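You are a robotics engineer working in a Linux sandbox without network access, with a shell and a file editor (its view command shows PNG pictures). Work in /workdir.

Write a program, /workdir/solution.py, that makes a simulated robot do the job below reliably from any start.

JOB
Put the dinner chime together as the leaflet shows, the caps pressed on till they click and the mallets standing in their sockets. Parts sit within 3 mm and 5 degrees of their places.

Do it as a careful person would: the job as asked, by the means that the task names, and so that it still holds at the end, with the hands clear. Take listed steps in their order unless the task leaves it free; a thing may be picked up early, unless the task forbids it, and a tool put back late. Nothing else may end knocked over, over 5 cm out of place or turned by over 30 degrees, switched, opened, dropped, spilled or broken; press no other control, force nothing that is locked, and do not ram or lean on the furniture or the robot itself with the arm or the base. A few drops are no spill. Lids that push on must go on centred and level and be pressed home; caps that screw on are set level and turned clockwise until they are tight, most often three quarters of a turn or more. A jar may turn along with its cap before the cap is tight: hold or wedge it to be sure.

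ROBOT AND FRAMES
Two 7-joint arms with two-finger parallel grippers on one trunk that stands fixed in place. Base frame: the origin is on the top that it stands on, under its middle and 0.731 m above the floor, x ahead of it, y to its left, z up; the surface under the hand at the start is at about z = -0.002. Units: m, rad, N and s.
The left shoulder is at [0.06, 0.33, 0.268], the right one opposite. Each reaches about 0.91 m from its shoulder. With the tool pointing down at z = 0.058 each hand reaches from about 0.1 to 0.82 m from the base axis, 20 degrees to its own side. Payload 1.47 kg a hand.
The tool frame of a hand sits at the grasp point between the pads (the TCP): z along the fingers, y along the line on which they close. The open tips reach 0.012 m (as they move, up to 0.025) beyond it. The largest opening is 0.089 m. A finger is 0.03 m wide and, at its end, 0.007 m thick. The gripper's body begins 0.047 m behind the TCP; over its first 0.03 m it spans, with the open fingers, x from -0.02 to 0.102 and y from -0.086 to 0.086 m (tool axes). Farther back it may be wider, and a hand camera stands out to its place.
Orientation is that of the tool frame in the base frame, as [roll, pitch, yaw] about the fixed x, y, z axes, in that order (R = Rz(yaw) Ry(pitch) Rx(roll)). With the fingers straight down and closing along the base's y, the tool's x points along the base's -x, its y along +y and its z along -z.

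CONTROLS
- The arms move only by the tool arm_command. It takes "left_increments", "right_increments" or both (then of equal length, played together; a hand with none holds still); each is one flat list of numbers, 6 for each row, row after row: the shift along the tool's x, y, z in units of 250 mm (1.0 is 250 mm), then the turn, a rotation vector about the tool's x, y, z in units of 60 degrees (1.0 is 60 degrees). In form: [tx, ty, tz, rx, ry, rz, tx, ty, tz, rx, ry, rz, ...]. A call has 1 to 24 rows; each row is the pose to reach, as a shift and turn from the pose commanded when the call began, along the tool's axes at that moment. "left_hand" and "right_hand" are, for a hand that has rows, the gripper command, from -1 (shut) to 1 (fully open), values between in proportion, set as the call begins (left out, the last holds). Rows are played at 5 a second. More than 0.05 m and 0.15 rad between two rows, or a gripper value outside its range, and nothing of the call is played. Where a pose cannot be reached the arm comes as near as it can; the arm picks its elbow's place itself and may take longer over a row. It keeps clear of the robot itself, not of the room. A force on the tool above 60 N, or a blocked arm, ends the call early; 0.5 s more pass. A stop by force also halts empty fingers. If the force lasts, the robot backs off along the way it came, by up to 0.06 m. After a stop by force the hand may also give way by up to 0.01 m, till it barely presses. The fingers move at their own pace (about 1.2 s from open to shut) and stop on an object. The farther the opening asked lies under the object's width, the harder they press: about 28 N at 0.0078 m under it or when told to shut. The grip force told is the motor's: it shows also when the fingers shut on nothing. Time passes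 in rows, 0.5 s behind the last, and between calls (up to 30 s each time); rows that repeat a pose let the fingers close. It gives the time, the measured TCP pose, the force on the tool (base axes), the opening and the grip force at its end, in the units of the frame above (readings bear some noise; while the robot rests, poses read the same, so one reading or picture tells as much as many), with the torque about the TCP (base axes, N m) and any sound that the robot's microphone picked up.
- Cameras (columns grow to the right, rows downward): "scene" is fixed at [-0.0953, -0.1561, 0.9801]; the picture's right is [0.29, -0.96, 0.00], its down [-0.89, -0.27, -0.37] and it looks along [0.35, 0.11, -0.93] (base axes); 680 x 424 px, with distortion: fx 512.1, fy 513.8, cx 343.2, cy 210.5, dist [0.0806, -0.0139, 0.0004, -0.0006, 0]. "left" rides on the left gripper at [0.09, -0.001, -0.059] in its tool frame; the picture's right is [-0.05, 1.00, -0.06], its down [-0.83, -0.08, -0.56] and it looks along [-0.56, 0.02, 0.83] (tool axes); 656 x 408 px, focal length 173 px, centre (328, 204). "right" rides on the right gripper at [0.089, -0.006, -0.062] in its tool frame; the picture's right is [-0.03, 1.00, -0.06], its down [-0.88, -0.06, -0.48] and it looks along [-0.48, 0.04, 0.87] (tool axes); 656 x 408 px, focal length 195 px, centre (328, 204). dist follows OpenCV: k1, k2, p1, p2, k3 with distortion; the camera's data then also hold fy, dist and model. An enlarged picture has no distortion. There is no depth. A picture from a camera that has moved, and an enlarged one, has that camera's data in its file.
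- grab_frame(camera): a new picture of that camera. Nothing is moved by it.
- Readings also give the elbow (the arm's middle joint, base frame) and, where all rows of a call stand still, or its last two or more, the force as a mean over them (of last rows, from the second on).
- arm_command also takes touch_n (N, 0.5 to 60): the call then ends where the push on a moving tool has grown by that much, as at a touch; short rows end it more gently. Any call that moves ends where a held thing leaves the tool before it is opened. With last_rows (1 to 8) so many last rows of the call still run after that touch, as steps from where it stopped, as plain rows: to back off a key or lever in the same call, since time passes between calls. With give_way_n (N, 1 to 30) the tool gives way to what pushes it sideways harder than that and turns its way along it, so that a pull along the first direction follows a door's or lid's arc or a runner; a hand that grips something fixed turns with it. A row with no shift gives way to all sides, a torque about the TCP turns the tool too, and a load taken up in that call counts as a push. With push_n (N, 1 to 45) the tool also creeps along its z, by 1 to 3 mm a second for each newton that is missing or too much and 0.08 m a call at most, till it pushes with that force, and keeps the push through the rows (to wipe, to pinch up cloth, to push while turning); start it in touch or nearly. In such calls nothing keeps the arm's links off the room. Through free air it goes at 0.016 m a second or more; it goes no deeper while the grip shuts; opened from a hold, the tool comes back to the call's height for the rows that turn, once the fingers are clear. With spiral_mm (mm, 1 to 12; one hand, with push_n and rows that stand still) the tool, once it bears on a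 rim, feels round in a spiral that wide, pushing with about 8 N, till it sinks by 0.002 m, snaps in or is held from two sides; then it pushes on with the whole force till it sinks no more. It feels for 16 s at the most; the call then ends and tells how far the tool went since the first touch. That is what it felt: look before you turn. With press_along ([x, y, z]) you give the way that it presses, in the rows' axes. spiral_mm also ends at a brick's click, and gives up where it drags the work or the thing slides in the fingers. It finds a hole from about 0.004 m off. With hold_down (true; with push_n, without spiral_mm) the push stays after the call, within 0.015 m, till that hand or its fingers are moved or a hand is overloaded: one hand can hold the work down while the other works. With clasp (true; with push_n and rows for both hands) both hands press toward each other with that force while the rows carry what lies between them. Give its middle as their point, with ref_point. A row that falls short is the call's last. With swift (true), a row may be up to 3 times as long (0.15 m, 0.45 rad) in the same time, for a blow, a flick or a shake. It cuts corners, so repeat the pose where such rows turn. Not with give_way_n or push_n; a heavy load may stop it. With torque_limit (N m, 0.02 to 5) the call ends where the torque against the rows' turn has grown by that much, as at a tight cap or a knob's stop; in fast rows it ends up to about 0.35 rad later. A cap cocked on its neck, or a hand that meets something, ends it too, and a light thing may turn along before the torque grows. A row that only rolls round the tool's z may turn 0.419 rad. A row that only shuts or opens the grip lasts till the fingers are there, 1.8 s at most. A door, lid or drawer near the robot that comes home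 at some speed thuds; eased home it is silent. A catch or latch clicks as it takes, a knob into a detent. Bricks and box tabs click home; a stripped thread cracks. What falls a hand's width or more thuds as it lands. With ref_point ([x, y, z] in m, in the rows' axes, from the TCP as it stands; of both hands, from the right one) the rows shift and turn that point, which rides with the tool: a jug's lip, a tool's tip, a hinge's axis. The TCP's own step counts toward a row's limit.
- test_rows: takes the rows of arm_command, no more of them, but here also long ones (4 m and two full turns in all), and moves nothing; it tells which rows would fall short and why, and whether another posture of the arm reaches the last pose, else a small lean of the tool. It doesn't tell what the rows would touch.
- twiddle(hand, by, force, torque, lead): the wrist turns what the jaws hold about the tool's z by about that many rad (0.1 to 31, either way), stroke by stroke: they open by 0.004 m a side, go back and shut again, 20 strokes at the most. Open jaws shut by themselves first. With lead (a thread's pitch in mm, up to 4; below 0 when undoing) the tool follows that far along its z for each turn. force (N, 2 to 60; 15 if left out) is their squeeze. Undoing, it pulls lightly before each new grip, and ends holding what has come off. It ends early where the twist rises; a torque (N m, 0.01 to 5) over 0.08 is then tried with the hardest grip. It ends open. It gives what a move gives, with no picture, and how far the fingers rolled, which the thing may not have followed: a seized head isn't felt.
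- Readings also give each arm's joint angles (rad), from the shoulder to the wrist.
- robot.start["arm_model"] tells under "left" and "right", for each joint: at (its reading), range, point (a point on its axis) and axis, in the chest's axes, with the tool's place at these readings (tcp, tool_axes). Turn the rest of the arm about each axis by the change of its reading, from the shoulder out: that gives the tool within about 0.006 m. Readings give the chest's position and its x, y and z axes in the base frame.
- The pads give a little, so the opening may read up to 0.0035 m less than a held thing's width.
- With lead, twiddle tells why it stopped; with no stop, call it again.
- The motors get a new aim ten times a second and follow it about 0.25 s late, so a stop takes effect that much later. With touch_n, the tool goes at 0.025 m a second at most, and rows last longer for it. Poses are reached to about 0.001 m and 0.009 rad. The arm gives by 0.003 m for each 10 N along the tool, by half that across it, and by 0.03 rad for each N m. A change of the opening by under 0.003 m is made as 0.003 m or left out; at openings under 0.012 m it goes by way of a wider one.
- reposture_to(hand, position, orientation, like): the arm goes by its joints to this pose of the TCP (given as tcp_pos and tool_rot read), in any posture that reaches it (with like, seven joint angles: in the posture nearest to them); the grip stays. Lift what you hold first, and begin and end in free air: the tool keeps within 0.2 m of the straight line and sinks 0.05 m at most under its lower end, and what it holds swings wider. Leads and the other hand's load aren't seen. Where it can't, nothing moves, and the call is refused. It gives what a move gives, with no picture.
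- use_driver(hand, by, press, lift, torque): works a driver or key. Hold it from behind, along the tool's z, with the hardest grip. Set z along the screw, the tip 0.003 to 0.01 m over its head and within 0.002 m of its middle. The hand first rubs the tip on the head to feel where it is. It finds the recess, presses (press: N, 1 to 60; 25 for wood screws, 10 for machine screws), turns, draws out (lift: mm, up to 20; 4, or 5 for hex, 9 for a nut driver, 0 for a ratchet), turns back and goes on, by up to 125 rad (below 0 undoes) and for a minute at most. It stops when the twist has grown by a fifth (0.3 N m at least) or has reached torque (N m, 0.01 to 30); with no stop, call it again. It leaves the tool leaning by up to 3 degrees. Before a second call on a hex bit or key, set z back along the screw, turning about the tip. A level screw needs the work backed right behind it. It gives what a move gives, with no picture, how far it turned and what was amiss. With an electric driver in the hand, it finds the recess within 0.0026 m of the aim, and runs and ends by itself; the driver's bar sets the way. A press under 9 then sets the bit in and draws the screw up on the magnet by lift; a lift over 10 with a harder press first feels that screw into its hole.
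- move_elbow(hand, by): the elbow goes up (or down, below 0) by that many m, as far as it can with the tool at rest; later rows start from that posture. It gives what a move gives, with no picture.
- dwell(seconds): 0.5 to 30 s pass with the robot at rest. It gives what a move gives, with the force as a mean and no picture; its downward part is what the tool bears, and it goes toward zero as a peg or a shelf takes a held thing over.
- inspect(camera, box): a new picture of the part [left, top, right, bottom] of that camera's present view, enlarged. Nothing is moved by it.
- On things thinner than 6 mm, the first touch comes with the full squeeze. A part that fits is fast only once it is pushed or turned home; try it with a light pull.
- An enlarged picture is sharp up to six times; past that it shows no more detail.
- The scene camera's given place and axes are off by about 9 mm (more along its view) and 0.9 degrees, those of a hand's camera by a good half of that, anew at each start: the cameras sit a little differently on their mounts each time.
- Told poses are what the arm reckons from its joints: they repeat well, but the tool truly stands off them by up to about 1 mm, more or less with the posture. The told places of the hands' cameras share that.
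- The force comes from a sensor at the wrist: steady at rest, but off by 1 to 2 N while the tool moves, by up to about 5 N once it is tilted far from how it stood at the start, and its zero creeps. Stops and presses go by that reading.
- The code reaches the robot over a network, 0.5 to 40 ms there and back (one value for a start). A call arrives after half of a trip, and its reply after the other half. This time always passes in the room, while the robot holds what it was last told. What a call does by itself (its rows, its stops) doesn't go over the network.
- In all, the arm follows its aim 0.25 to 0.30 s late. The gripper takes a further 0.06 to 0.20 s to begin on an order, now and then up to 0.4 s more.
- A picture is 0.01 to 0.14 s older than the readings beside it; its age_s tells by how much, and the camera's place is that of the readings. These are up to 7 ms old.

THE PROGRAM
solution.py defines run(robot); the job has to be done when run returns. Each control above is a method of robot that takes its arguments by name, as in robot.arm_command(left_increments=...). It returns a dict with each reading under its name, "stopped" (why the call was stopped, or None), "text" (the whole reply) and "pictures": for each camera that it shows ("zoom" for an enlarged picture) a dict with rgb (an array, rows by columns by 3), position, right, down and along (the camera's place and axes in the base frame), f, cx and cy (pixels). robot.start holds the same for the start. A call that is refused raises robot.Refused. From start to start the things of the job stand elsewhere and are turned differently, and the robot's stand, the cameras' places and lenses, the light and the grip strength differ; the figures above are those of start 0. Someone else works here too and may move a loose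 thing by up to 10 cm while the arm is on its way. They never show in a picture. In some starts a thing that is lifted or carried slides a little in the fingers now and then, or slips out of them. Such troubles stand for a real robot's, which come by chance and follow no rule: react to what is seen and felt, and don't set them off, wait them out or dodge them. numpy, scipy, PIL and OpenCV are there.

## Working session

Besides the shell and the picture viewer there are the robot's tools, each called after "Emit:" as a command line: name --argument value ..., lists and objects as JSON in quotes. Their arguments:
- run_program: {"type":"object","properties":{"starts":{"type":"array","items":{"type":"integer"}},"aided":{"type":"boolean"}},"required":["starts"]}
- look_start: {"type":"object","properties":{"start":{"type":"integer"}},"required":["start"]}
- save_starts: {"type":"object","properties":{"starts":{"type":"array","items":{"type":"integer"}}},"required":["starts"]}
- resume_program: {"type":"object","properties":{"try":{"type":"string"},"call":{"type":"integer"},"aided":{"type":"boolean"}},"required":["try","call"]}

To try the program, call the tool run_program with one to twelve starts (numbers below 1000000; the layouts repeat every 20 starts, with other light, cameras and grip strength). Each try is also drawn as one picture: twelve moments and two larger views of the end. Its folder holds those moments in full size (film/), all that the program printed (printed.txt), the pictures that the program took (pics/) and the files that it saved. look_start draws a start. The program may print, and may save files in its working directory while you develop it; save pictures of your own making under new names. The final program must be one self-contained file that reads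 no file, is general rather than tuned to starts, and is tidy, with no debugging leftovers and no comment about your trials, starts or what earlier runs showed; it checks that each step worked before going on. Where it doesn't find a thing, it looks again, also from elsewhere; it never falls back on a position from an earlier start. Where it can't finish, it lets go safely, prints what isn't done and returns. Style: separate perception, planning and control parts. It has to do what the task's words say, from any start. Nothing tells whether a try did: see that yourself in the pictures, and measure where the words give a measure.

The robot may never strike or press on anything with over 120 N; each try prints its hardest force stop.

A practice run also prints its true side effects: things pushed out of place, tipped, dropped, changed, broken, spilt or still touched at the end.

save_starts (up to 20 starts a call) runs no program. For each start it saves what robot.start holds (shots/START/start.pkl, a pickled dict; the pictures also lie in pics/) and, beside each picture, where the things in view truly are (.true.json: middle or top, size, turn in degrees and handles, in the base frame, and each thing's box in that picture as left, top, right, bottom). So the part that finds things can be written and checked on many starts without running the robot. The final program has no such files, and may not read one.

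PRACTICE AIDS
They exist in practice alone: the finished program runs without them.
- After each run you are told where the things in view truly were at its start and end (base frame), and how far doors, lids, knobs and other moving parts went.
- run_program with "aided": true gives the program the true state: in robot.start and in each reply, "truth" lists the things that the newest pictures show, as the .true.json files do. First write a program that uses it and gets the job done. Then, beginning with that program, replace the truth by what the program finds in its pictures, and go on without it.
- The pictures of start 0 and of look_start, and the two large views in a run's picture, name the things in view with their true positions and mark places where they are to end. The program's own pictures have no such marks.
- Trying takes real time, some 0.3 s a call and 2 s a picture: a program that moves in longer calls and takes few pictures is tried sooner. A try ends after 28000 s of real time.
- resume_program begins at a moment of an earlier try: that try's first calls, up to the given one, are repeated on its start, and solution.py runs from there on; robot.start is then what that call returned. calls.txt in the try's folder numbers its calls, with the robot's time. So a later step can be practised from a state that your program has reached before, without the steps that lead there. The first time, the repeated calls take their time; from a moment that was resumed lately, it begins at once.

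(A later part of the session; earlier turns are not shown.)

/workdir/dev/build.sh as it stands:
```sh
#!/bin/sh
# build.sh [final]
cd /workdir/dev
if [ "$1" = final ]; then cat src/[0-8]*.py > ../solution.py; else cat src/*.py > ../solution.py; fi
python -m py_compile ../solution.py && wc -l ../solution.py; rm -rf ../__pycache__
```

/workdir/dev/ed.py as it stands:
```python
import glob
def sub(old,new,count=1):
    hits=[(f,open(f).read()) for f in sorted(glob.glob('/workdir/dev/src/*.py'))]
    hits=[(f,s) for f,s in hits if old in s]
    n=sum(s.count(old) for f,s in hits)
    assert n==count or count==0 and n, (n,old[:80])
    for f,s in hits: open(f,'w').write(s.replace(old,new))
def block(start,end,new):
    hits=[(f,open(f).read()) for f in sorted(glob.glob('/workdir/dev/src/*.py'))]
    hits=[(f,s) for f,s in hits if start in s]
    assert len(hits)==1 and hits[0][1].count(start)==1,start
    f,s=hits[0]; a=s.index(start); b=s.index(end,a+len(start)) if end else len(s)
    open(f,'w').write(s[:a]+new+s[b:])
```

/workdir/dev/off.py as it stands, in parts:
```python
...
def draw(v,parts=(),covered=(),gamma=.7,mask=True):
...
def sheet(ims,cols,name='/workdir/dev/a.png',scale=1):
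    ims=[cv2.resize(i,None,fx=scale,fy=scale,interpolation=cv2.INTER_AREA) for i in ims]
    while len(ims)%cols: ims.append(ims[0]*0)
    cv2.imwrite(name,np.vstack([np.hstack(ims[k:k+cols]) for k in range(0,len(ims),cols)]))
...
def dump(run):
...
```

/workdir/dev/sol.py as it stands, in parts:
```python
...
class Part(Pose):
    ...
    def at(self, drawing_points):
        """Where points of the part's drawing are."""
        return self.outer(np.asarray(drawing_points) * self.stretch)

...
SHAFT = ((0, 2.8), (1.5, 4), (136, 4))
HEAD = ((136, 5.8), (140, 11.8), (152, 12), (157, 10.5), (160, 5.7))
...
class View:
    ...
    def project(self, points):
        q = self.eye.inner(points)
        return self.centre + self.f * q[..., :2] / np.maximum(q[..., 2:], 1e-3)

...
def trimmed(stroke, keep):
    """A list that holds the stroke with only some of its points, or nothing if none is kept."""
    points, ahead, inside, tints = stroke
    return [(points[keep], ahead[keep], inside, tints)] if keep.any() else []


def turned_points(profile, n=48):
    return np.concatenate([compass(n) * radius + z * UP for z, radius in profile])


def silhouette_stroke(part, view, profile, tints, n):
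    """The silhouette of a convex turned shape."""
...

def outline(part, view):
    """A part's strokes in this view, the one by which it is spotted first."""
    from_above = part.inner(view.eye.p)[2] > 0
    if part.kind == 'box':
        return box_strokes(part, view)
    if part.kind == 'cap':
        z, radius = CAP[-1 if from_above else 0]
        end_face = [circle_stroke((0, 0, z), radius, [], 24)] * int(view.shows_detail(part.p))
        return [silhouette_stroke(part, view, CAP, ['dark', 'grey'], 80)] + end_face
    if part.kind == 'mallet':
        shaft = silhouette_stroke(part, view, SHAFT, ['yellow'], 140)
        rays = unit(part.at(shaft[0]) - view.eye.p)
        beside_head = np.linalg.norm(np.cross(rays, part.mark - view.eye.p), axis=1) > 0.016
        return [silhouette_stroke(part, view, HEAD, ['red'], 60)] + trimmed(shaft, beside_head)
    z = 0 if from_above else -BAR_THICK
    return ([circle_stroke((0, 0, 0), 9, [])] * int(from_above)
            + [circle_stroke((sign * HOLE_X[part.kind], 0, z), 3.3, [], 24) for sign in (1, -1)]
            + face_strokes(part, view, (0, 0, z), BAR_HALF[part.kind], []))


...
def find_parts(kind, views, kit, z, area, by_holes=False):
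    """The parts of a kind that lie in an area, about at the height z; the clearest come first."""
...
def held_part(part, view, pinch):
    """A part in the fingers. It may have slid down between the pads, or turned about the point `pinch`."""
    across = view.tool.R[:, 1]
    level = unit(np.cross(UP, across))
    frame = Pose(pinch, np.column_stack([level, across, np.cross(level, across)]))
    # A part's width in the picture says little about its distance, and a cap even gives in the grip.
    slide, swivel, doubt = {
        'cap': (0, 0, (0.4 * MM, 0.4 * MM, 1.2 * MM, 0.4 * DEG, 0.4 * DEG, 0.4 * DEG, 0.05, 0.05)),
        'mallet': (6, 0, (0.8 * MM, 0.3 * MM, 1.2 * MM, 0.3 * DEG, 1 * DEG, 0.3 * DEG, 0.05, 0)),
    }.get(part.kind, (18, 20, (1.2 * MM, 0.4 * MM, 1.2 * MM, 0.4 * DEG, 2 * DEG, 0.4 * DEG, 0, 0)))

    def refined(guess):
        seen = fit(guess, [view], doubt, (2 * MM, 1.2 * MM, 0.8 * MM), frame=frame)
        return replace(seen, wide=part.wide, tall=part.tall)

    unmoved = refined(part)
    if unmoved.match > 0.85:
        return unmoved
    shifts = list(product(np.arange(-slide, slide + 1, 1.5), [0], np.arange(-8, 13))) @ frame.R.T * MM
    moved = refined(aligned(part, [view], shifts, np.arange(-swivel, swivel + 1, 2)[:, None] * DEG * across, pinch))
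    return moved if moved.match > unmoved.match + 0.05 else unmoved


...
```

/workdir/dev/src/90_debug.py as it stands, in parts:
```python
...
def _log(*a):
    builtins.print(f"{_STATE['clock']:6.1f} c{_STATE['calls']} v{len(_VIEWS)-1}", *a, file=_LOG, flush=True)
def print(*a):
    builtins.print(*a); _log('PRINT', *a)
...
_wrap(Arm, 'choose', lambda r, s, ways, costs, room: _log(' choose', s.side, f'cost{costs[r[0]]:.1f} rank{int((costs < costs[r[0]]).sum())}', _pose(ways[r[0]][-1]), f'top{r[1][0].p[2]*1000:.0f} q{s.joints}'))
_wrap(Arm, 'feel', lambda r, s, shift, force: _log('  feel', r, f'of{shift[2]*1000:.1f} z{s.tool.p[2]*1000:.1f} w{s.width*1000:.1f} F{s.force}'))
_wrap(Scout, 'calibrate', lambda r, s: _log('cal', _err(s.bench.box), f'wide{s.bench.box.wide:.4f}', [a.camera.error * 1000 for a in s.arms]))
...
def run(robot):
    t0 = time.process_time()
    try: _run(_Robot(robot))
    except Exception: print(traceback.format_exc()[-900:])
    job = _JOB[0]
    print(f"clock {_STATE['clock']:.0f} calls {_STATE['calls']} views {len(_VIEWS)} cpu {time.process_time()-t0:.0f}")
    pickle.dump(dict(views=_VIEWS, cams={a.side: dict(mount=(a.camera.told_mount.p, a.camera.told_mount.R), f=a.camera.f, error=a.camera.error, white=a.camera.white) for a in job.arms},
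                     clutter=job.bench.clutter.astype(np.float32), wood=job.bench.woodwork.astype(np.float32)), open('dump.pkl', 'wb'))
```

View /workdir/dev/a.png

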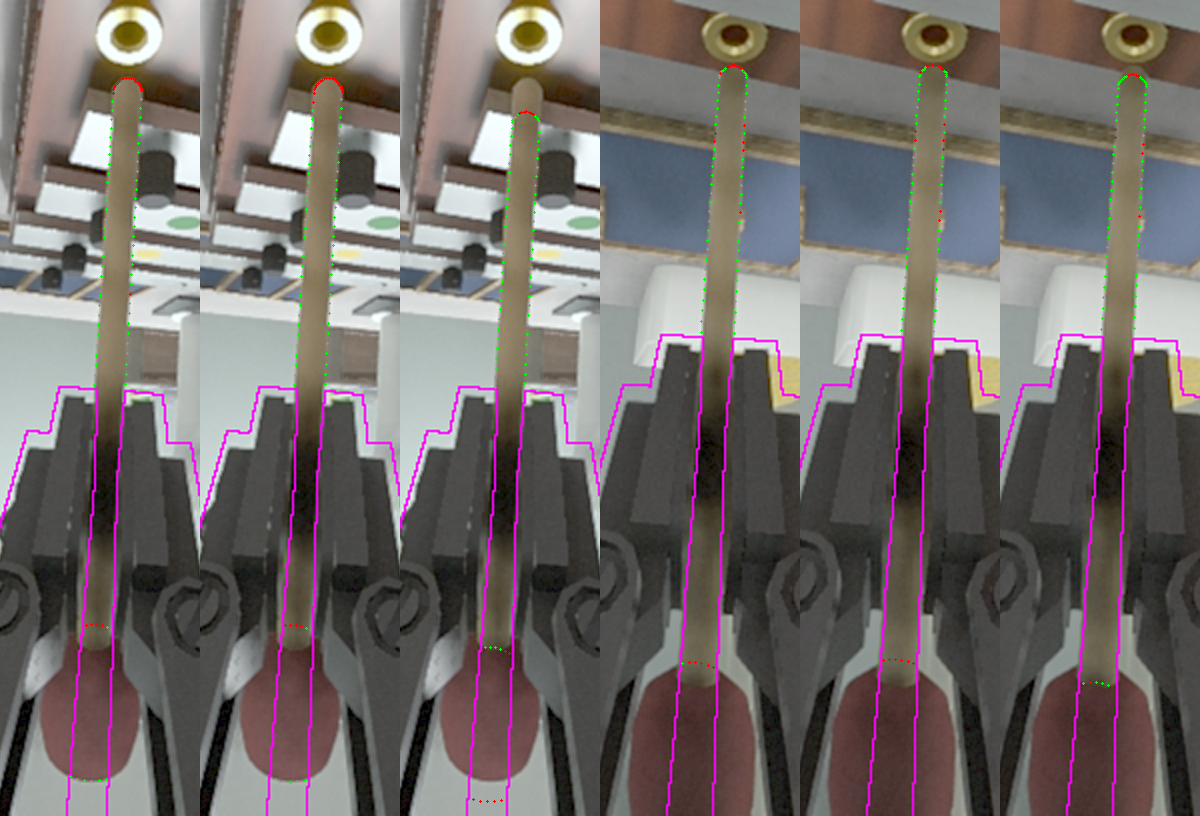

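```bash
cd /workdir/dev && cat > e26.py <<'EOF'
from ed import *
block('''        shaft = silhouette_stroke(part, view, SHAFT''','''    z = 0 if from_above''','''        return mallet_strokes(part, view)
''')
sub('''def outline(part, view):''','''def mallet_strokes(mallet, view):
    """The silhouettes of head and shaft, but for where the one crosses the other."""
    def beside(stroke, profile):
        hull = cv2.convexHull(view.project(mallet.at(turned_points(profile))).astype(np.float32))
        return np.array([cv2.pointPolygonTest(hull, uv, True) < -2 for uv in view.project(mallet.at(stroke[0]))])

    head = silhouette_stroke(mallet, view, HEAD, ['red'], 60)
    shaft = silhouette_stroke(mallet, view, SHAFT, ['yellow', 'green'], 140)
    return trimmed(head, beside(head, SHAFT)) + trimmed(shaft, beside(shaft, HEAD))


def outline(part, view):''')
sub("moved.match > unmoved.match + 0.05","moved.match > unmoved.match + 0.08")
EOF
python e26.py; python t22.py 9 | grep -v "green\|blue\|'bar'"; cat t8.py | head -40
```

```text
009_start0 93 mallet 3 [-1.7  0.3 -1.4] 0.86
009_start0 93 mallet 7 [-1.5  0.4 -0.9] 0.86
009_start0 97 mallet 3 [-1.4  0.1 -1.6] 0.83
010_start3 97 mallet 3 [-0.7  0.1 -2.2] 0.89
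010_start4 200 mallet 7 [ 1.2 -0.2  2.5] 0.89
018_start6 125 cap 3 [ 1.4 -0.3 -2.1] 0.97
018_start6 134 mallet 7 [-3.  -0.4  3.2] 0.93
018_start6 157 mallet 3 [ 1.6 -0.3 -3.6] 0.85
018_start6 157 mallet 7 [ 0.8 -0.3 -8.7] 0.78
018_start6 165 mallet 7 [-0.6 -0.5 -6.1] 0.8
018_start6 201 mallet 3 [ 1.  -0.  -2.3] 0.93
018_start6 271 mallet 3 [ 1.   0.2 -3. ] 0.8
018_start6 271 mallet 7 [ 0.5  0.2 -7.3] 0.76
('cap', 0) 57 mean [ 0.17  0.12 -0.23  0.34  0.94] sd [0.4  0.38 0.51 0.18 0.06] minmatch 0.73
('cap', 3) 57 mean [ 0.21  0.12 -0.29  0.33  0.94] sd [0.45 0.37 0.57 0.18 0.06] minmatch 0.73
('cap', 7) 57 mean [ 0.17  0.12 -0.23  0.34  0.94] sd [0.41 0.38 0.54 0.17 0.06] minmatch 0.73
('mallet', 0) 12 mean [-0.21  0.09 -0.09  0.25  0.89] sd [0.59 0.37 0.59 0.2  0.05] minmatch 0.82
('mallet', 3) 12 mean [-0.28  0.07 -1.88  0.75  0.87] sd [1.02 0.36 0.74 0.48 0.05] minmatch 0.8
('mallet', 7) 12 mean [-0.37  0.09 -1.45  0.23  0.86] sd [1.1  0.38 3.68 0.16 0.06] minmatch 0.76
"""offline: find_parts on view groups of a run; prints misses, false ones and errors"""
from off import *
import re
NAME={'cap':'bar cap','mallet':'chime mallet',**{c:c+' spot tone bar' for c in BAR_LENGTH}}
def centre(p): return p.at((0,0,{'cap':0,'mallet':80}.get(p.kind,-4)))
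def check(tag,vs,kit,z,area,kinds,verbose=False):
    T={(t['name'],tuple(t['centre'])):t for v in vs for t in v.truth}.values(); out=[]; t0=time.process_time()
    for kind in kinds:
        ps=find_parts(kind,vs,kit,z,area); ts=[t for t in T if t['name']==NAME[kind]]
        for p in ps:
            e=min([centre(p)-t['centre'] for t in ts]+[np.ones(3)],key=np.linalg.norm)
            if np.linalg.norm(e)>.008: out.append(f'FALSE {kind} {p.match:.2f} {(p.mark*1000).round()}')
            else: out.append(f'{kind[:3]} {p.match:.2f} e{np.linalg.norm(e)*1000:.1f}'+(f' t{np.degrees(np.arccos(np.clip(p.R[2,2],-1,1))):.0f}' if verbose else ''))
        for t in ts:
            c=np.array(t['centre'])
            if (c[:2]>area[0]).all() and (c[:2]<area[1]).all() and sum(v.shows(c[None])[0] for v in vs)>=2 and all(distance(centre(p),c)>.008 for p in ps): out.append(f"MISS {kind} {c}")
    print(tag,'%.1fs'%(time.process_time()-t0),'; '.join(out))
if __name__=='__main__':
  for run in sys.argv[1:]:
    d,cams,V=dump(run); L=open(f'../runs/{run}/log.txt').read(); kit=V[37].box
    for side,s in (('right',-1),('left',1)):
        k=int(re.search(r'v(\d+) survey '+side,L)[1]); vs=[V[k-5],V[k-3],V[k-1]]
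        check(run+side,vs,replace(kit,tall=1.0) if s<0 else kit,kit.at((0,0,-22))[2],tuple(zip((0,.66),sorted((-.12*s,.66*s)))),['mallet','cap',*BAR_LENGTH])
```

```bash
cd /workdir/dev && ./build.sh && cat > rep.py <<'EOF'
import sys,glob,re
from collections import Counter
N=int(sys.argv[2]) if len(sys.argv)>2 else 14
for r in sorted(glob.glob(f'/workdir/runs/{sys.argv[1]}'),key=lambda r:int(r.split('start')[-1])):
    L=[re.sub(' +',' ',l).strip() for l in open(r+'/log.txt')]
    print('==',r.split('/')[-1]); seen=Counter(); out=[]; tries=[]; n=0
    for l in L:
        if ' held ' in l: n+=1
        if 'SEATED' in l: tries.append(n); n=0
        m=re.search(r' m(\d\.\d\d) ',l); m=float(m[1]) if m else 1
        e=re.search(r'err\[(.*?)\]',l); e=max(abs(float(x)) for x in e[1].split()) if e else 0
        c=re.search(r'cost([\d.]+) rank(\d+)',l)
        mv=re.search(r'moved \[(.*?)\] \[(.*?)\]',l); mv=max(abs(float(x)) for x in (mv[1]+' '+mv[2]).split()) if mv else 0
        if any(w in l for w in ('seek','clock','put together','ROUND','Not done','left the tool')): continue
        if ' survey' in l: show=e>6
        else: show=m<0.62 or e>2.2 or mv>2.5 or any(w in l for w in ('PRINT','NUDGED','HANDED','UNWOUND','SET DOWN','REFUSED')) or ('reply' in l and 'snap' not in l) or 'examine None' in l or c and (float(c[1])>30 or int(c[2])>2) or ' False' in l and 'feel' not in l
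        key=' '.join(l.split()[3:5])+(l[-25:] if 'PRINT' in l else '')
        if show:
            seen[key]+=1
            if seen[key]<=2: out.append(re.sub(r' q\[.*|PRINT While | tall\S+','',l.split(' ',1)[1])[:140])
    print('\n'.join(out[:N]+[f'looks per seat {tries}']))
EOF
```

```text
2082 ../solution.py
```

Emit:
run_program --starts '[1,8,9,10]' --aided true

```text
start 1: the program ran to its end; ended at 151 s after 106 calls; force stops 0; side effects: none; picture: runs/019_start1/film.png
truly, at the start (base frame, m): chime box middle [0.258, 0.034, 0.036], turned -173.0 degrees; red spot tone bar middle [0.367, 0.414, 0.016], turned -92.0 degrees; yellow spot tone bar middle [0.384, 0.304, 0.016], turned -87.0 degrees; green spot tone bar middle [0.373, 0.348, 0.016], turned -88.0 degrees; blue spot tone bar middle [0.391, 0.238, 0.016], turned -102.0 degrees; chime mallet middle [0.388, -0.276, 0.018], turned -90.0 degrees; chime mallet middle [0.388, -0.33, 0.018], turned -90.0 degrees; bar cap middle [0.204, -0.286, 0.006], turned -104.0 degrees; bar cap middle [0.278, -0.142, 0.006], turned -109.0 degrees; bar cap middle [0.341, -0.162, 0.006], turned 74.0 degrees; bar cap middle [0.454, -0.237, 0.012], turned 97.0 degrees; mallet tray middle [0.396, -0.277, 0.008], turned -91.0 degrees; leaflet middle [0.65, 0.017, 0.149], turned -91.0 degrees; bar tray middle [0.382, 0.33, 0.005], turned -87.0 degrees; yellow t-shirt middle [0.516, -0.538, 0.036], its own corners (two of the hem, then the upper outer ends) [[0.515, -0.454, 0.004], [0.521, -0.531, 0.004], [0.41, -0.586, 0.003], [0.601, -0.483, 0.003]], the middle of its top edge [0.488, -0.626, 0.007], 21% lying open; clothes basket middle [0.507, -0.534, 0.039], turned 178.0 degrees
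truly, at the end (base frame, m): chime box middle [0.258, 0.034, 0.036], turned -173.0 degrees; red spot tone bar middle [0.367, 0.414, 0.016], turned -92.0 degrees; yellow spot tone bar middle [0.384, 0.304, 0.016], turned -87.0 degrees; green spot tone bar middle [0.373, 0.348, 0.016], turned -88.0 degrees; blue spot tone bar middle [0.391, 0.238, 0.016], turned -102.0 degrees; chime mallet middle [0.388, -0.276, 0.018], turned -90.0 degrees; chime mallet middle [0.388, -0.33, 0.018], turned -90.0 degrees; bar cap middle [0.204, -0.286, 0.006], turned -104.0 degrees; bar cap middle [0.278, -0.142, 0.006], turned -109.0 degrees; bar cap middle [0.341, -0.162, 0.006], turned 74.0 degrees; bar cap middle [0.454, -0.237, 0.012], turned 97.0 degrees; bar tray middle [0.382, 0.33, 0.005], turned -87.0 degrees; mallet tray middle [0.396, -0.277, 0.008], turned -91.0 degrees; yellow t-shirt middle [0.516, -0.538, 0.036], its own corners (two of the hem, then the upper outer ends) [[0.515, -0.454, 0.004], [0.521, -0.531, 0.004], [0.41, -0.586, 0.003], [0.601, -0.483, 0.003]], the middle of its top edge [0.488, -0.626, 0.007], 21% lying open; clothes basket middle [0.507, -0.534, 0.039], turned 178.0 degrees
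lf.fit_part, seat)
    ~~~~~~~~~~~~^^^^^^^^^^^^^^^^^^^^^^^^^^^^^^^^^^^^^^^^^^^^^^^^
  File "solution.py", line 1748, in persist
    return step(*arguments)
  File "solution.py", line 1772, in fit_part
    if not self.pick(arm, part, seatings(seat, self.bench.box) * int(right_way_up(part))):
           ~~~~~~~~~^^^^^^^^^^^^^^^^^^^^^^^^^^^^^^^^^^^^^^^^^^^^^^^^^^^^^^^^^^^^^^^^^^^^^
  File "solution.py", line 2042, in w
    r = f(*a, **k); after(r, *a, **k); return r
  File "solution.py", line 1801, in pick
    self.come_down(arm, way)
    ~~~~~~~~~~~~~~^^^^^^^^^^
  File "solution.py", line 1872, in come_down
    if arm.feel(goal.p - arm.aim.p, 5, 4 * MM):
       ~~~~~~~~^^^^^^^^^^^^^^^^^^^^^^^^^^^^^^^
  File "solution.py", line 2042, in w
    r = f(*a, **k); after(r, *a, **k); return r
                    ~~~~~^^^^^^^^^^^^
TypeError: <lambda>() takes 4 positional arguments but 5 were given

clock 151 calls 106 views 38 cpu 19

start 8: the program ran to its end; ended at 151 s after 106 calls; force stops 0; side effects: none; picture: runs/019_start8/film.png
truly, at the start (base frame, m): chime box middle [0.265, -0.021, 0.033], turned -5.0 degrees; red spot tone bar middle [0.29, 0.336, 0.016], turned -90.0 degrees; yellow spot tone bar middle [0.295, 0.176, 0.016], turned -92.0 degrees; green spot tone bar middle [0.297, 0.226, 0.016], turned 88.0 degrees; blue spot tone bar middle [0.284, 0.279, 0.016], turned 83.0 degrees; chime mallet middle [0.357, -0.282, 0.019], turned 5.0 degrees; chime mallet middle [0.409, -0.278, 0.019], turned 5.0 degrees; bar cap middle [0.323, -0.188, 0.013], turned -174.0 degrees; bar cap middle [0.355, -0.181, 0.013], turned -22.0 degrees; bar cap middle [0.332, -0.343, 0.013], turned -119.0 degrees; bar cap middle [0.299, -0.228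, 0.013], turned 77.0 degrees; leaflet middle [0.561, 0.02, 0.13], turned -85.0 degrees; mallet tray middle [0.357, -0.276, 0.01], turned 5.0 degrees; bar tray middle [0.297, 0.251, 0.006], turned -92.0 degrees
truly, at the end (base frame, m): chime box middle [0.265, -0.021, 0.033], turned -5.0 degrees; red spot tone bar middle [0.29, 0.336, 0.016], turned -90.0 degrees; yellow spot tone bar middle [0.295, 0.176, 0.016], turned -92.0 degrees; green spot tone bar middle [0.297, 0.226, 0.016], turned 88.0 degrees; blue spot tone bar middle [0.284, 0.279, 0.016], turned 83.0 degrees; chime mallet middle [0.357, -0.282, 0.019], turned 5.0 degrees; chime mallet middle [0.409, -0.278, 0.019], turned 5.0 degrees; bar cap middle [0.323, -0.188, 0.013], turned -174.0 degrees; bar cap middle [0.355, -0.181, 0.013], turned -22.0 degrees; bar cap middle [0.332, -0.343, 0.013], turned -119.0 degrees; bar cap middle [0.299, -0.228, 0.013], turned 77.0 degrees; bar tray middle [0.297, 0.251, 0.006], turned -92.0 degrees; mallet tray middle [0.357, -0.276, 0.01], turned 5.0 degrees; yellow t-shirt middle [0.515, -0.492, 0.033], its own corners (two of the hem, then the upper outer ends) [[0.502, -0.419, 0.005], [0.517, -0.485, 0.005], [0.428, -0.548, 0.005], [0.581, -0.433, 0.005]], the middle of its top edge [0.502, -0.573, 0.008], 21% lying open; clothes basket middle [0.506, -0.49, 0.039], turned -174.0 degrees; leaflet middle [0.561, 0.02, 0.13], turned -85.0 degrees
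lf.fit_part, seat)
    ~~~~~~~~~~~~^^^^^^^^^^^^^^^^^^^^^^^^^^^^^^^^^^^^^^^^^^^^^^^^
  File "solution.py", line 1748, in persist
    return step(*arguments)
  File "solution.py", line 1772, in fit_part
    if not self.pick(arm, part, seatings(seat, self.bench.box) * int(right_way_up(part))):
           ~~~~~~~~~^^^^^^^^^^^^^^^^^^^^^^^^^^^^^^^^^^^^^^^^^^^^^^^^^^^^^^^^^^^^^^^^^^^^^
  File "solution.py", line 2042, in w
    r = f(*a, **k); after(r, *a, **k); return r
  File "solution.py", line 1801, in pick
    self.come_down(arm, way)
    ~~~~~~~~~~~~~~^^^^^^^^^^
  File "solution.py", line 1872, in come_down
    if arm.feel(goal.p - arm.aim.p, 5, 4 * MM):
       ~~~~~~~~^^^^^^^^^^^^^^^^^^^^^^^^^^^^^^^
  File "solution.py", line 2042, in w
    r = f(*a, **k); after(r, *a, **k); return r
                    ~~~~~^^^^^^^^^^^^
TypeError: <lambda>() takes 4 positional arguments but 5 were given

clock 150 calls 106 views 38 cpu 19

start 9: the program ran to its end; ended at 148 s after 105 calls; force stops 0; side effects: none; picture: runs/019_start9/film.png
truly, at the start (base frame, m): chime box middle [0.275, -0.032, 0.026], turned 3.0 degrees; red spot tone bar middle [0.271, 0.21, 0.011], turned 93.0 degrees; yellow spot tone bar middle [0.289, 0.336, 0.011], turned 101.0 degrees; green spot tone bar middle [0.286, 0.161, 0.011], turned 88.0 degrees; blue spot tone bar middle [0.282, 0.279, 0.011], turned 91.0 degrees; chime mallet middle [0.327, -0.296, 0.014], turned -89.0 degrees; chime mallet middle [0.328, -0.349, 0.014], turned -89.0 degrees; bar cap middle [0.343, -0.191, 0.002], turned -81.0 degrees; bar cap middle [0.198, -0.327, 0.002], turned -130.0 degrees; bar cap middle [0.353, -0.233, 0.007], turned 12.0 degrees; bar cap middle [0.387, -0.217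, 0.007], turned 60.0 degrees; bar tray middle [0.289, 0.239, 0.001], turned -92.0 degrees; mallet tray middle [0.333, -0.296, 0.005], turned -89.0 degrees; leaflet middle [0.555, -0.082, 0.122], turned -87.0 degrees; yellow t-shirt middle [0.472, -0.504, 0.028], its own corners (two of the hem, then the upper outer ends) [[0.463, -0.431, 0.0], [0.475, -0.498, 0.0], [0.384, -0.556, 0.0], [0.54, -0.449, 0.0]], the middle of its top edge [0.456, -0.584, 0.003], 21% lying open; clothes basket middle [0.463, -0.502, 0.034], turned -176.0 degrees
truly, at the end (base frame, m): chime box middle [0.275, -0.032, 0.026], turned 3.0 degrees; red spot tone bar middle [0.271, 0.21, 0.011], turned 93.0 degrees; yellow spot tone bar middle [0.289, 0.336, 0.011], turned 101.0 degrees; green spot tone bar middle [0.286, 0.161, 0.011], turned 88.0 degrees; blue spot tone bar middle [0.282, 0.279, 0.011], turned 91.0 degrees; chime mallet middle [0.327, -0.296, 0.014], turned -89.0 degrees; chime mallet middle [0.328, -0.349, 0.014], turned -89.0 degrees; bar cap middle [0.343, -0.191, 0.002], turned -81.0 degrees; bar cap middle [0.198, -0.327, 0.002], turned -130.0 degrees; bar cap middle [0.353, -0.233, 0.007], turned 12.0 degrees; bar cap middle [0.387, -0.217, 0.007], turned 60.0 degrees; bar tray middle [0.289, 0.239, 0.001], turned -92.0 degrees; mallet tray middle [0.333, -0.296, 0.005], turned -89.0 degrees; yellow t-shirt middle [0.472, -0.504, 0.028], its own corners (two of the hem, then the upper outer ends) [[0.463, -0.431, 0.0], [0.475, -0.498, 0.0], [0.384, -0.556, 0.0], [0.54, -0.449, 0.0]], the middle of its top edge [0.456, -0.584, 0.003], 21% lying open; clothes basket middle [0.463, -0.502, 0.034], turned -176.0 degrees; leaflet middle [0.555, -0.082, 0.122], turned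 -87.0 degrees
lf.fit_part, seat)
    ~~~~~~~~~~~~^^^^^^^^^^^^^^^^^^^^^^^^^^^^^^^^^^^^^^^^^^^^^^^^
  File "solution.py", line 1748, in persist
    return step(*arguments)
  File "solution.py", line 1772, in fit_part
    if not self.pick(arm, part, seatings(seat, self.bench.box) * int(right_way_up(part))):
           ~~~~~~~~~^^^^^^^^^^^^^^^^^^^^^^^^^^^^^^^^^^^^^^^^^^^^^^^^^^^^^^^^^^^^^^^^^^^^^
  File "solution.py", line 2042, in w
    r = f(*a, **k); after(r, *a, **k); return r
  File "solution.py", line 1801, in pick
    self.come_down(arm, way)
    ~~~~~~~~~~~~~~^^^^^^^^^^
  File "solution.py", line 1872, in come_down
    if arm.feel(goal.p - arm.aim.p, 5, 4 * MM):
       ~~~~~~~~^^^^^^^^^^^^^^^^^^^^^^^^^^^^^^^
  File "solution.py", line 2042, in w
    r = f(*a, **k); after(r, *a, **k); return r
                    ~~~~~^^^^^^^^^^^^
TypeError: <lambda>() takes 4 positional arguments but 5 were given

clock 148 calls 105 views 38 cpu 21

start 10: the program ran to its end; ended at 151 s after 106 calls; force stops 0; side effects: none; picture: runs/019_start10/film.png
truly, at the start (base frame, m): chime box middle [0.342, -0.046, 0.029], turned 177.0 degrees; red spot tone bar middle [0.411, 0.201, 0.013], turned -93.0 degrees; yellow spot tone bar middle [0.402, 0.328, 0.013], turned 90.0 degrees; green spot tone bar middle [0.401, 0.149, 0.013], turned 90.0 degrees; blue spot tone bar middle [0.401, 0.269, 0.013], turned 90.0 degrees; chime mallet middle [0.343, -0.334, 0.016], turned -91.0 degrees; chime mallet middle [0.341, -0.394, 0.016], turned -91.0 degrees; bar cap middle [0.213, -0.216, 0.002], turned 77.0 degrees; bar cap middle [0.207, -0.347, 0.002], turned 60.0 degrees; bar cap middle [0.399, -0.2, 0.002], turned -115.0 degrees; bar cap middle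 [0.451, -0.267, 0.008], turned -97.0 degrees; mallet tray middle [0.35, -0.335, 0.005], turned -91.0 degrees; bar tray middle [0.401, 0.239, 0.001], turned -90.0 degrees; yellow t-shirt middle [0.489, -0.599, 0.033], its own corners (two of the hem, then the upper outer ends) [[0.489, -0.514, 0.0], [0.494, -0.592, 0.0], [0.382, -0.645, -0.001], [0.574, -0.545, -0.001]], the middle of its top edge [0.46, -0.687, 0.004], 21% lying open; leaflet middle [0.65, -0.066, 0.132], turned -95.0 degrees; clothes basket middle [0.48, -0.595, 0.037], turned 177.0 degrees
truly, at the end (base frame, m): chime box middle [0.342, -0.046, 0.029], turned 177.0 degrees; red spot tone bar middle [0.411, 0.201, 0.013], turned -93.0 degrees; yellow spot tone bar middle [0.402, 0.328, 0.013], turned 90.0 degrees; green spot tone bar middle [0.401, 0.149, 0.013], turned 90.0 degrees; blue spot tone bar middle [0.401, 0.269, 0.013], turned 90.0 degrees; chime mallet middle [0.343, -0.334, 0.016], turned -91.0 degrees; chime mallet middle [0.341, -0.394, 0.016], turned -91.0 degrees; bar cap middle [0.213, -0.216, 0.002], turned 77.0 degrees; bar cap middle [0.207, -0.347, 0.002], turned 60.0 degrees; bar cap middle [0.399, -0.2, 0.002], turned -115.0 degrees; bar cap middle [0.451, -0.267, 0.008], turned -97.0 degrees; bar tray middle [0.401, 0.239, 0.001], turned -90.0 degrees; mallet tray middle [0.35, -0.335, 0.005], turned -91.0 degrees; leaflet middle [0.65, -0.066, 0.132], turned -95.0 degrees; yellow t-shirt middle [0.489, -0.599, 0.033], its own corners (two of the hem, then the upper outer ends) [[0.489, -0.514, 0.0], [0.494, -0.592, 0.0], [0.382, -0.645, -0.001], [0.574, -0.545, -0.001]], the middle of its top edge [0.46, -0.687, 0.004], 21% lying open; clothes basket middle [0.48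, -0.595, 0.037], turned 177.0 degrees
lf.fit_part, seat)
    ~~~~~~~~~~~~^^^^^^^^^^^^^^^^^^^^^^^^^^^^^^^^^^^^^^^^^^^^^^^^
  File "solution.py", line 1748, in persist
    return step(*arguments)
  File "solution.py", line 1772, in fit_part
    if not self.pick(arm, part, seatings(seat, self.bench.box) * int(right_way_up(part))):
           ~~~~~~~~~^^^^^^^^^^^^^^^^^^^^^^^^^^^^^^^^^^^^^^^^^^^^^^^^^^^^^^^^^^^^^^^^^^^^^
  File "solution.py", line 2042, in w
    r = f(*a, **k); after(r, *a, **k); return r
  File "solution.py", line 1801, in pick
    self.come_down(arm, way)
    ~~~~~~~~~~~~~~^^^^^^^^^^
  File "solution.py", line 1872, in come_down
    if arm.feel(goal.p - arm.aim.p, 5, 4 * MM):
       ~~~~~~~~^^^^^^^^^^^^^^^^^^^^^^^^^^^^^^^
  File "solution.py", line 2042, in w
    r = f(*a, **k); after(r, *a, **k); return r
                    ~~~~~^^^^^^^^^^^^
TypeError: <lambda>() takes 4 positional arguments but 5 were given

clock 151 calls 106 views 38 cpu 19
```

```bash
cd /workdir/dev && python rep.py '019*'
```

```text
== 019_start1
c78 v28 survey right mallet m0.79 at[ 300.5 -328.8 17.7] err[-18.6 -0.8 -2.7] tilt92.0/90
c106 v37 PRINT lf.fit_part, seat)
looks per seat []
== 019_start8
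c106 v37 PRINT lf.fit_part, seat)
looks per seat []
== 019_start9
c66 v22 cal box m0.94 at[275. -32. 33.2] err[ 0. -0. -2.3] tilt0.0/0 dyaw-0.1 wide0.9666 [array([ 4.8, 1.3, 10.7, 2.5, -7.1, -6.2]), array([
c78 v28 survey right cap m0.79 at[240. -36.5 40.6] err[-103. 154.5 38.6] tilt0.0/0
c94 v34 survey left cap m0.79 at[240. -36.5 40.6] err[-103. 154.5 38.6] tilt0.0/0
c105 v37 PRINT lf.fit_part, seat)
looks per seat []
== 019_start10
c106 v37 PRINT lf.fit_part, seat)
looks per seat []
```

```bash
cd /workdir/dev && python - <<'EOF'
from ed import *
sub("        r = f(*a, **k); after(r, *a, **k); return r","""        r = f(*a, **k)
        try: after(r, *a, **k)
        except Exception as e: _log('debug error', name, repr(e))
        return r""")
sub("lambda r, s, shift, force: _log('  feel'","lambda r, s, shift, *a: _log('  feel'")
sub("except Exception: print(traceback.format_exc()[-900:])","except Exception as e: _log(traceback.format_exc()); print('CRASH', repr(e))")
EOF
grep -h "survey right mallet" ../runs/01[789]*/log.txt | awk '{print $7,$NF}' | tr '\n' ' '; cat > t28.py <<'EOF'
from off import *
d,cams,V=dump('019_start1'); vs=[V[23],V[25],V[27]]; kit=vs[0].box
ps=find_parts('mallet',vs,kit,kit.at((0,0,-44))[2]+.02,((0,-.66),(.66,.12)))
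for p in ps: print(p.p,p.mark,p.tall,p.match)
sheet([draw(v,ps) for v in vs],3,scale=.75)
EOF
python t28.py
```

```text
m0.87 tall1.094/1.094 m0.86 tall1.096/1.094 m0.92 tall0.991/0.988 m0.90 tall0.989/0.988 m0.92 tall0.875/0.875 m0.91 tall0.876/0.875 m0.93 tall0.893/0.894 m0.89 tall0.893/0.894 m0.87 tall1.038/1.038 m0.86 tall1.039/1.038 m0.91 tall1.079/1.075 m0.89 tall1.082/1.075 m0.92 tall0.953/0.956 m0.92 tall0.955/0.956 m0.95 tall1.096/1.094 m0.94 tall1.096/1.094 m0.79 tall0.862/1.094 m0.94 tall1.019/1.012 m0.93 tall1.017/1.012 m0.96 tall0.956/0.956 m0.94 tall0.955/0.956 m0.95 tall0.898/0.894 m0.94 tall0.900/0.894 [ 0.3   -0.274  0.019] [ 0.463 -0.276  0.017] 1.096336902388531 0.9497980782620805
[ 0.3   -0.328  0.02 ] [ 0.462 -0.33   0.018] 1.0964171161667884 0.9358255133958928
[ 0.301 -0.329  0.018] [ 0.428 -0.332  0.013] 0.8620611746745385 0.793703007518797
```

View /workdir/dev/a.png

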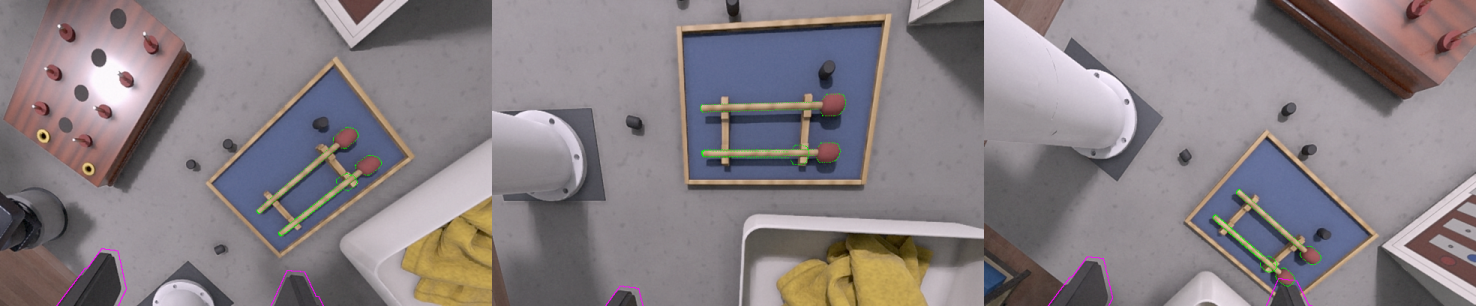

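```bash
cd /workdir/dev && ls && wc -l src/*.py && cat build.sh
```

```text
a.png
b.png
ba0.pkl
ba0.py
build.sh
cal0.pkl
cal1.pkl
cal2.pkl
cal3.pkl
cal4.pkl
cal5.pkl
cal6.pkl
cal7.pkl
cal8.pkl
cal9.pkl
e1.py
e20.py
e21.py
e22.py
e23.py
e24.py
e25.py
e26.py
ed.py
geo.py
lib0.py
m0.png
m1.png
m2.png
m3.png
m4.png
meas.py
mont.py
o_left0.png
o_left4.png
o_right0.png
o_right4.png
off.py
rep.py
resume.py
sol.py
src
src_v1
t1.py
t2.py
t20.py
t21.py
t22.py
t23.py
t24.py
t25.py
t26.py
t27.py
t28.py
t3.py
t4.py
t5.py
t6.py
t7.py
t8.py
   227 src/00_head.py
   587 src/10_perception.py
    92 src/20_obstacles.py
   435 src/30_planning.py
   658 src/40_control.py
    86 src/90_debug.py
  2085 total
#!/bin/sh
# build.sh [final]
cd /workdir/dev
if [ "$1" = final ]; then cat src/[0-8]*.py > ../solution.py; else cat src/*.py > ../solution.py; fi
python -m py_compile ../solution.py && wc -l ../solution.py; rm -rf ../__pycache__
```

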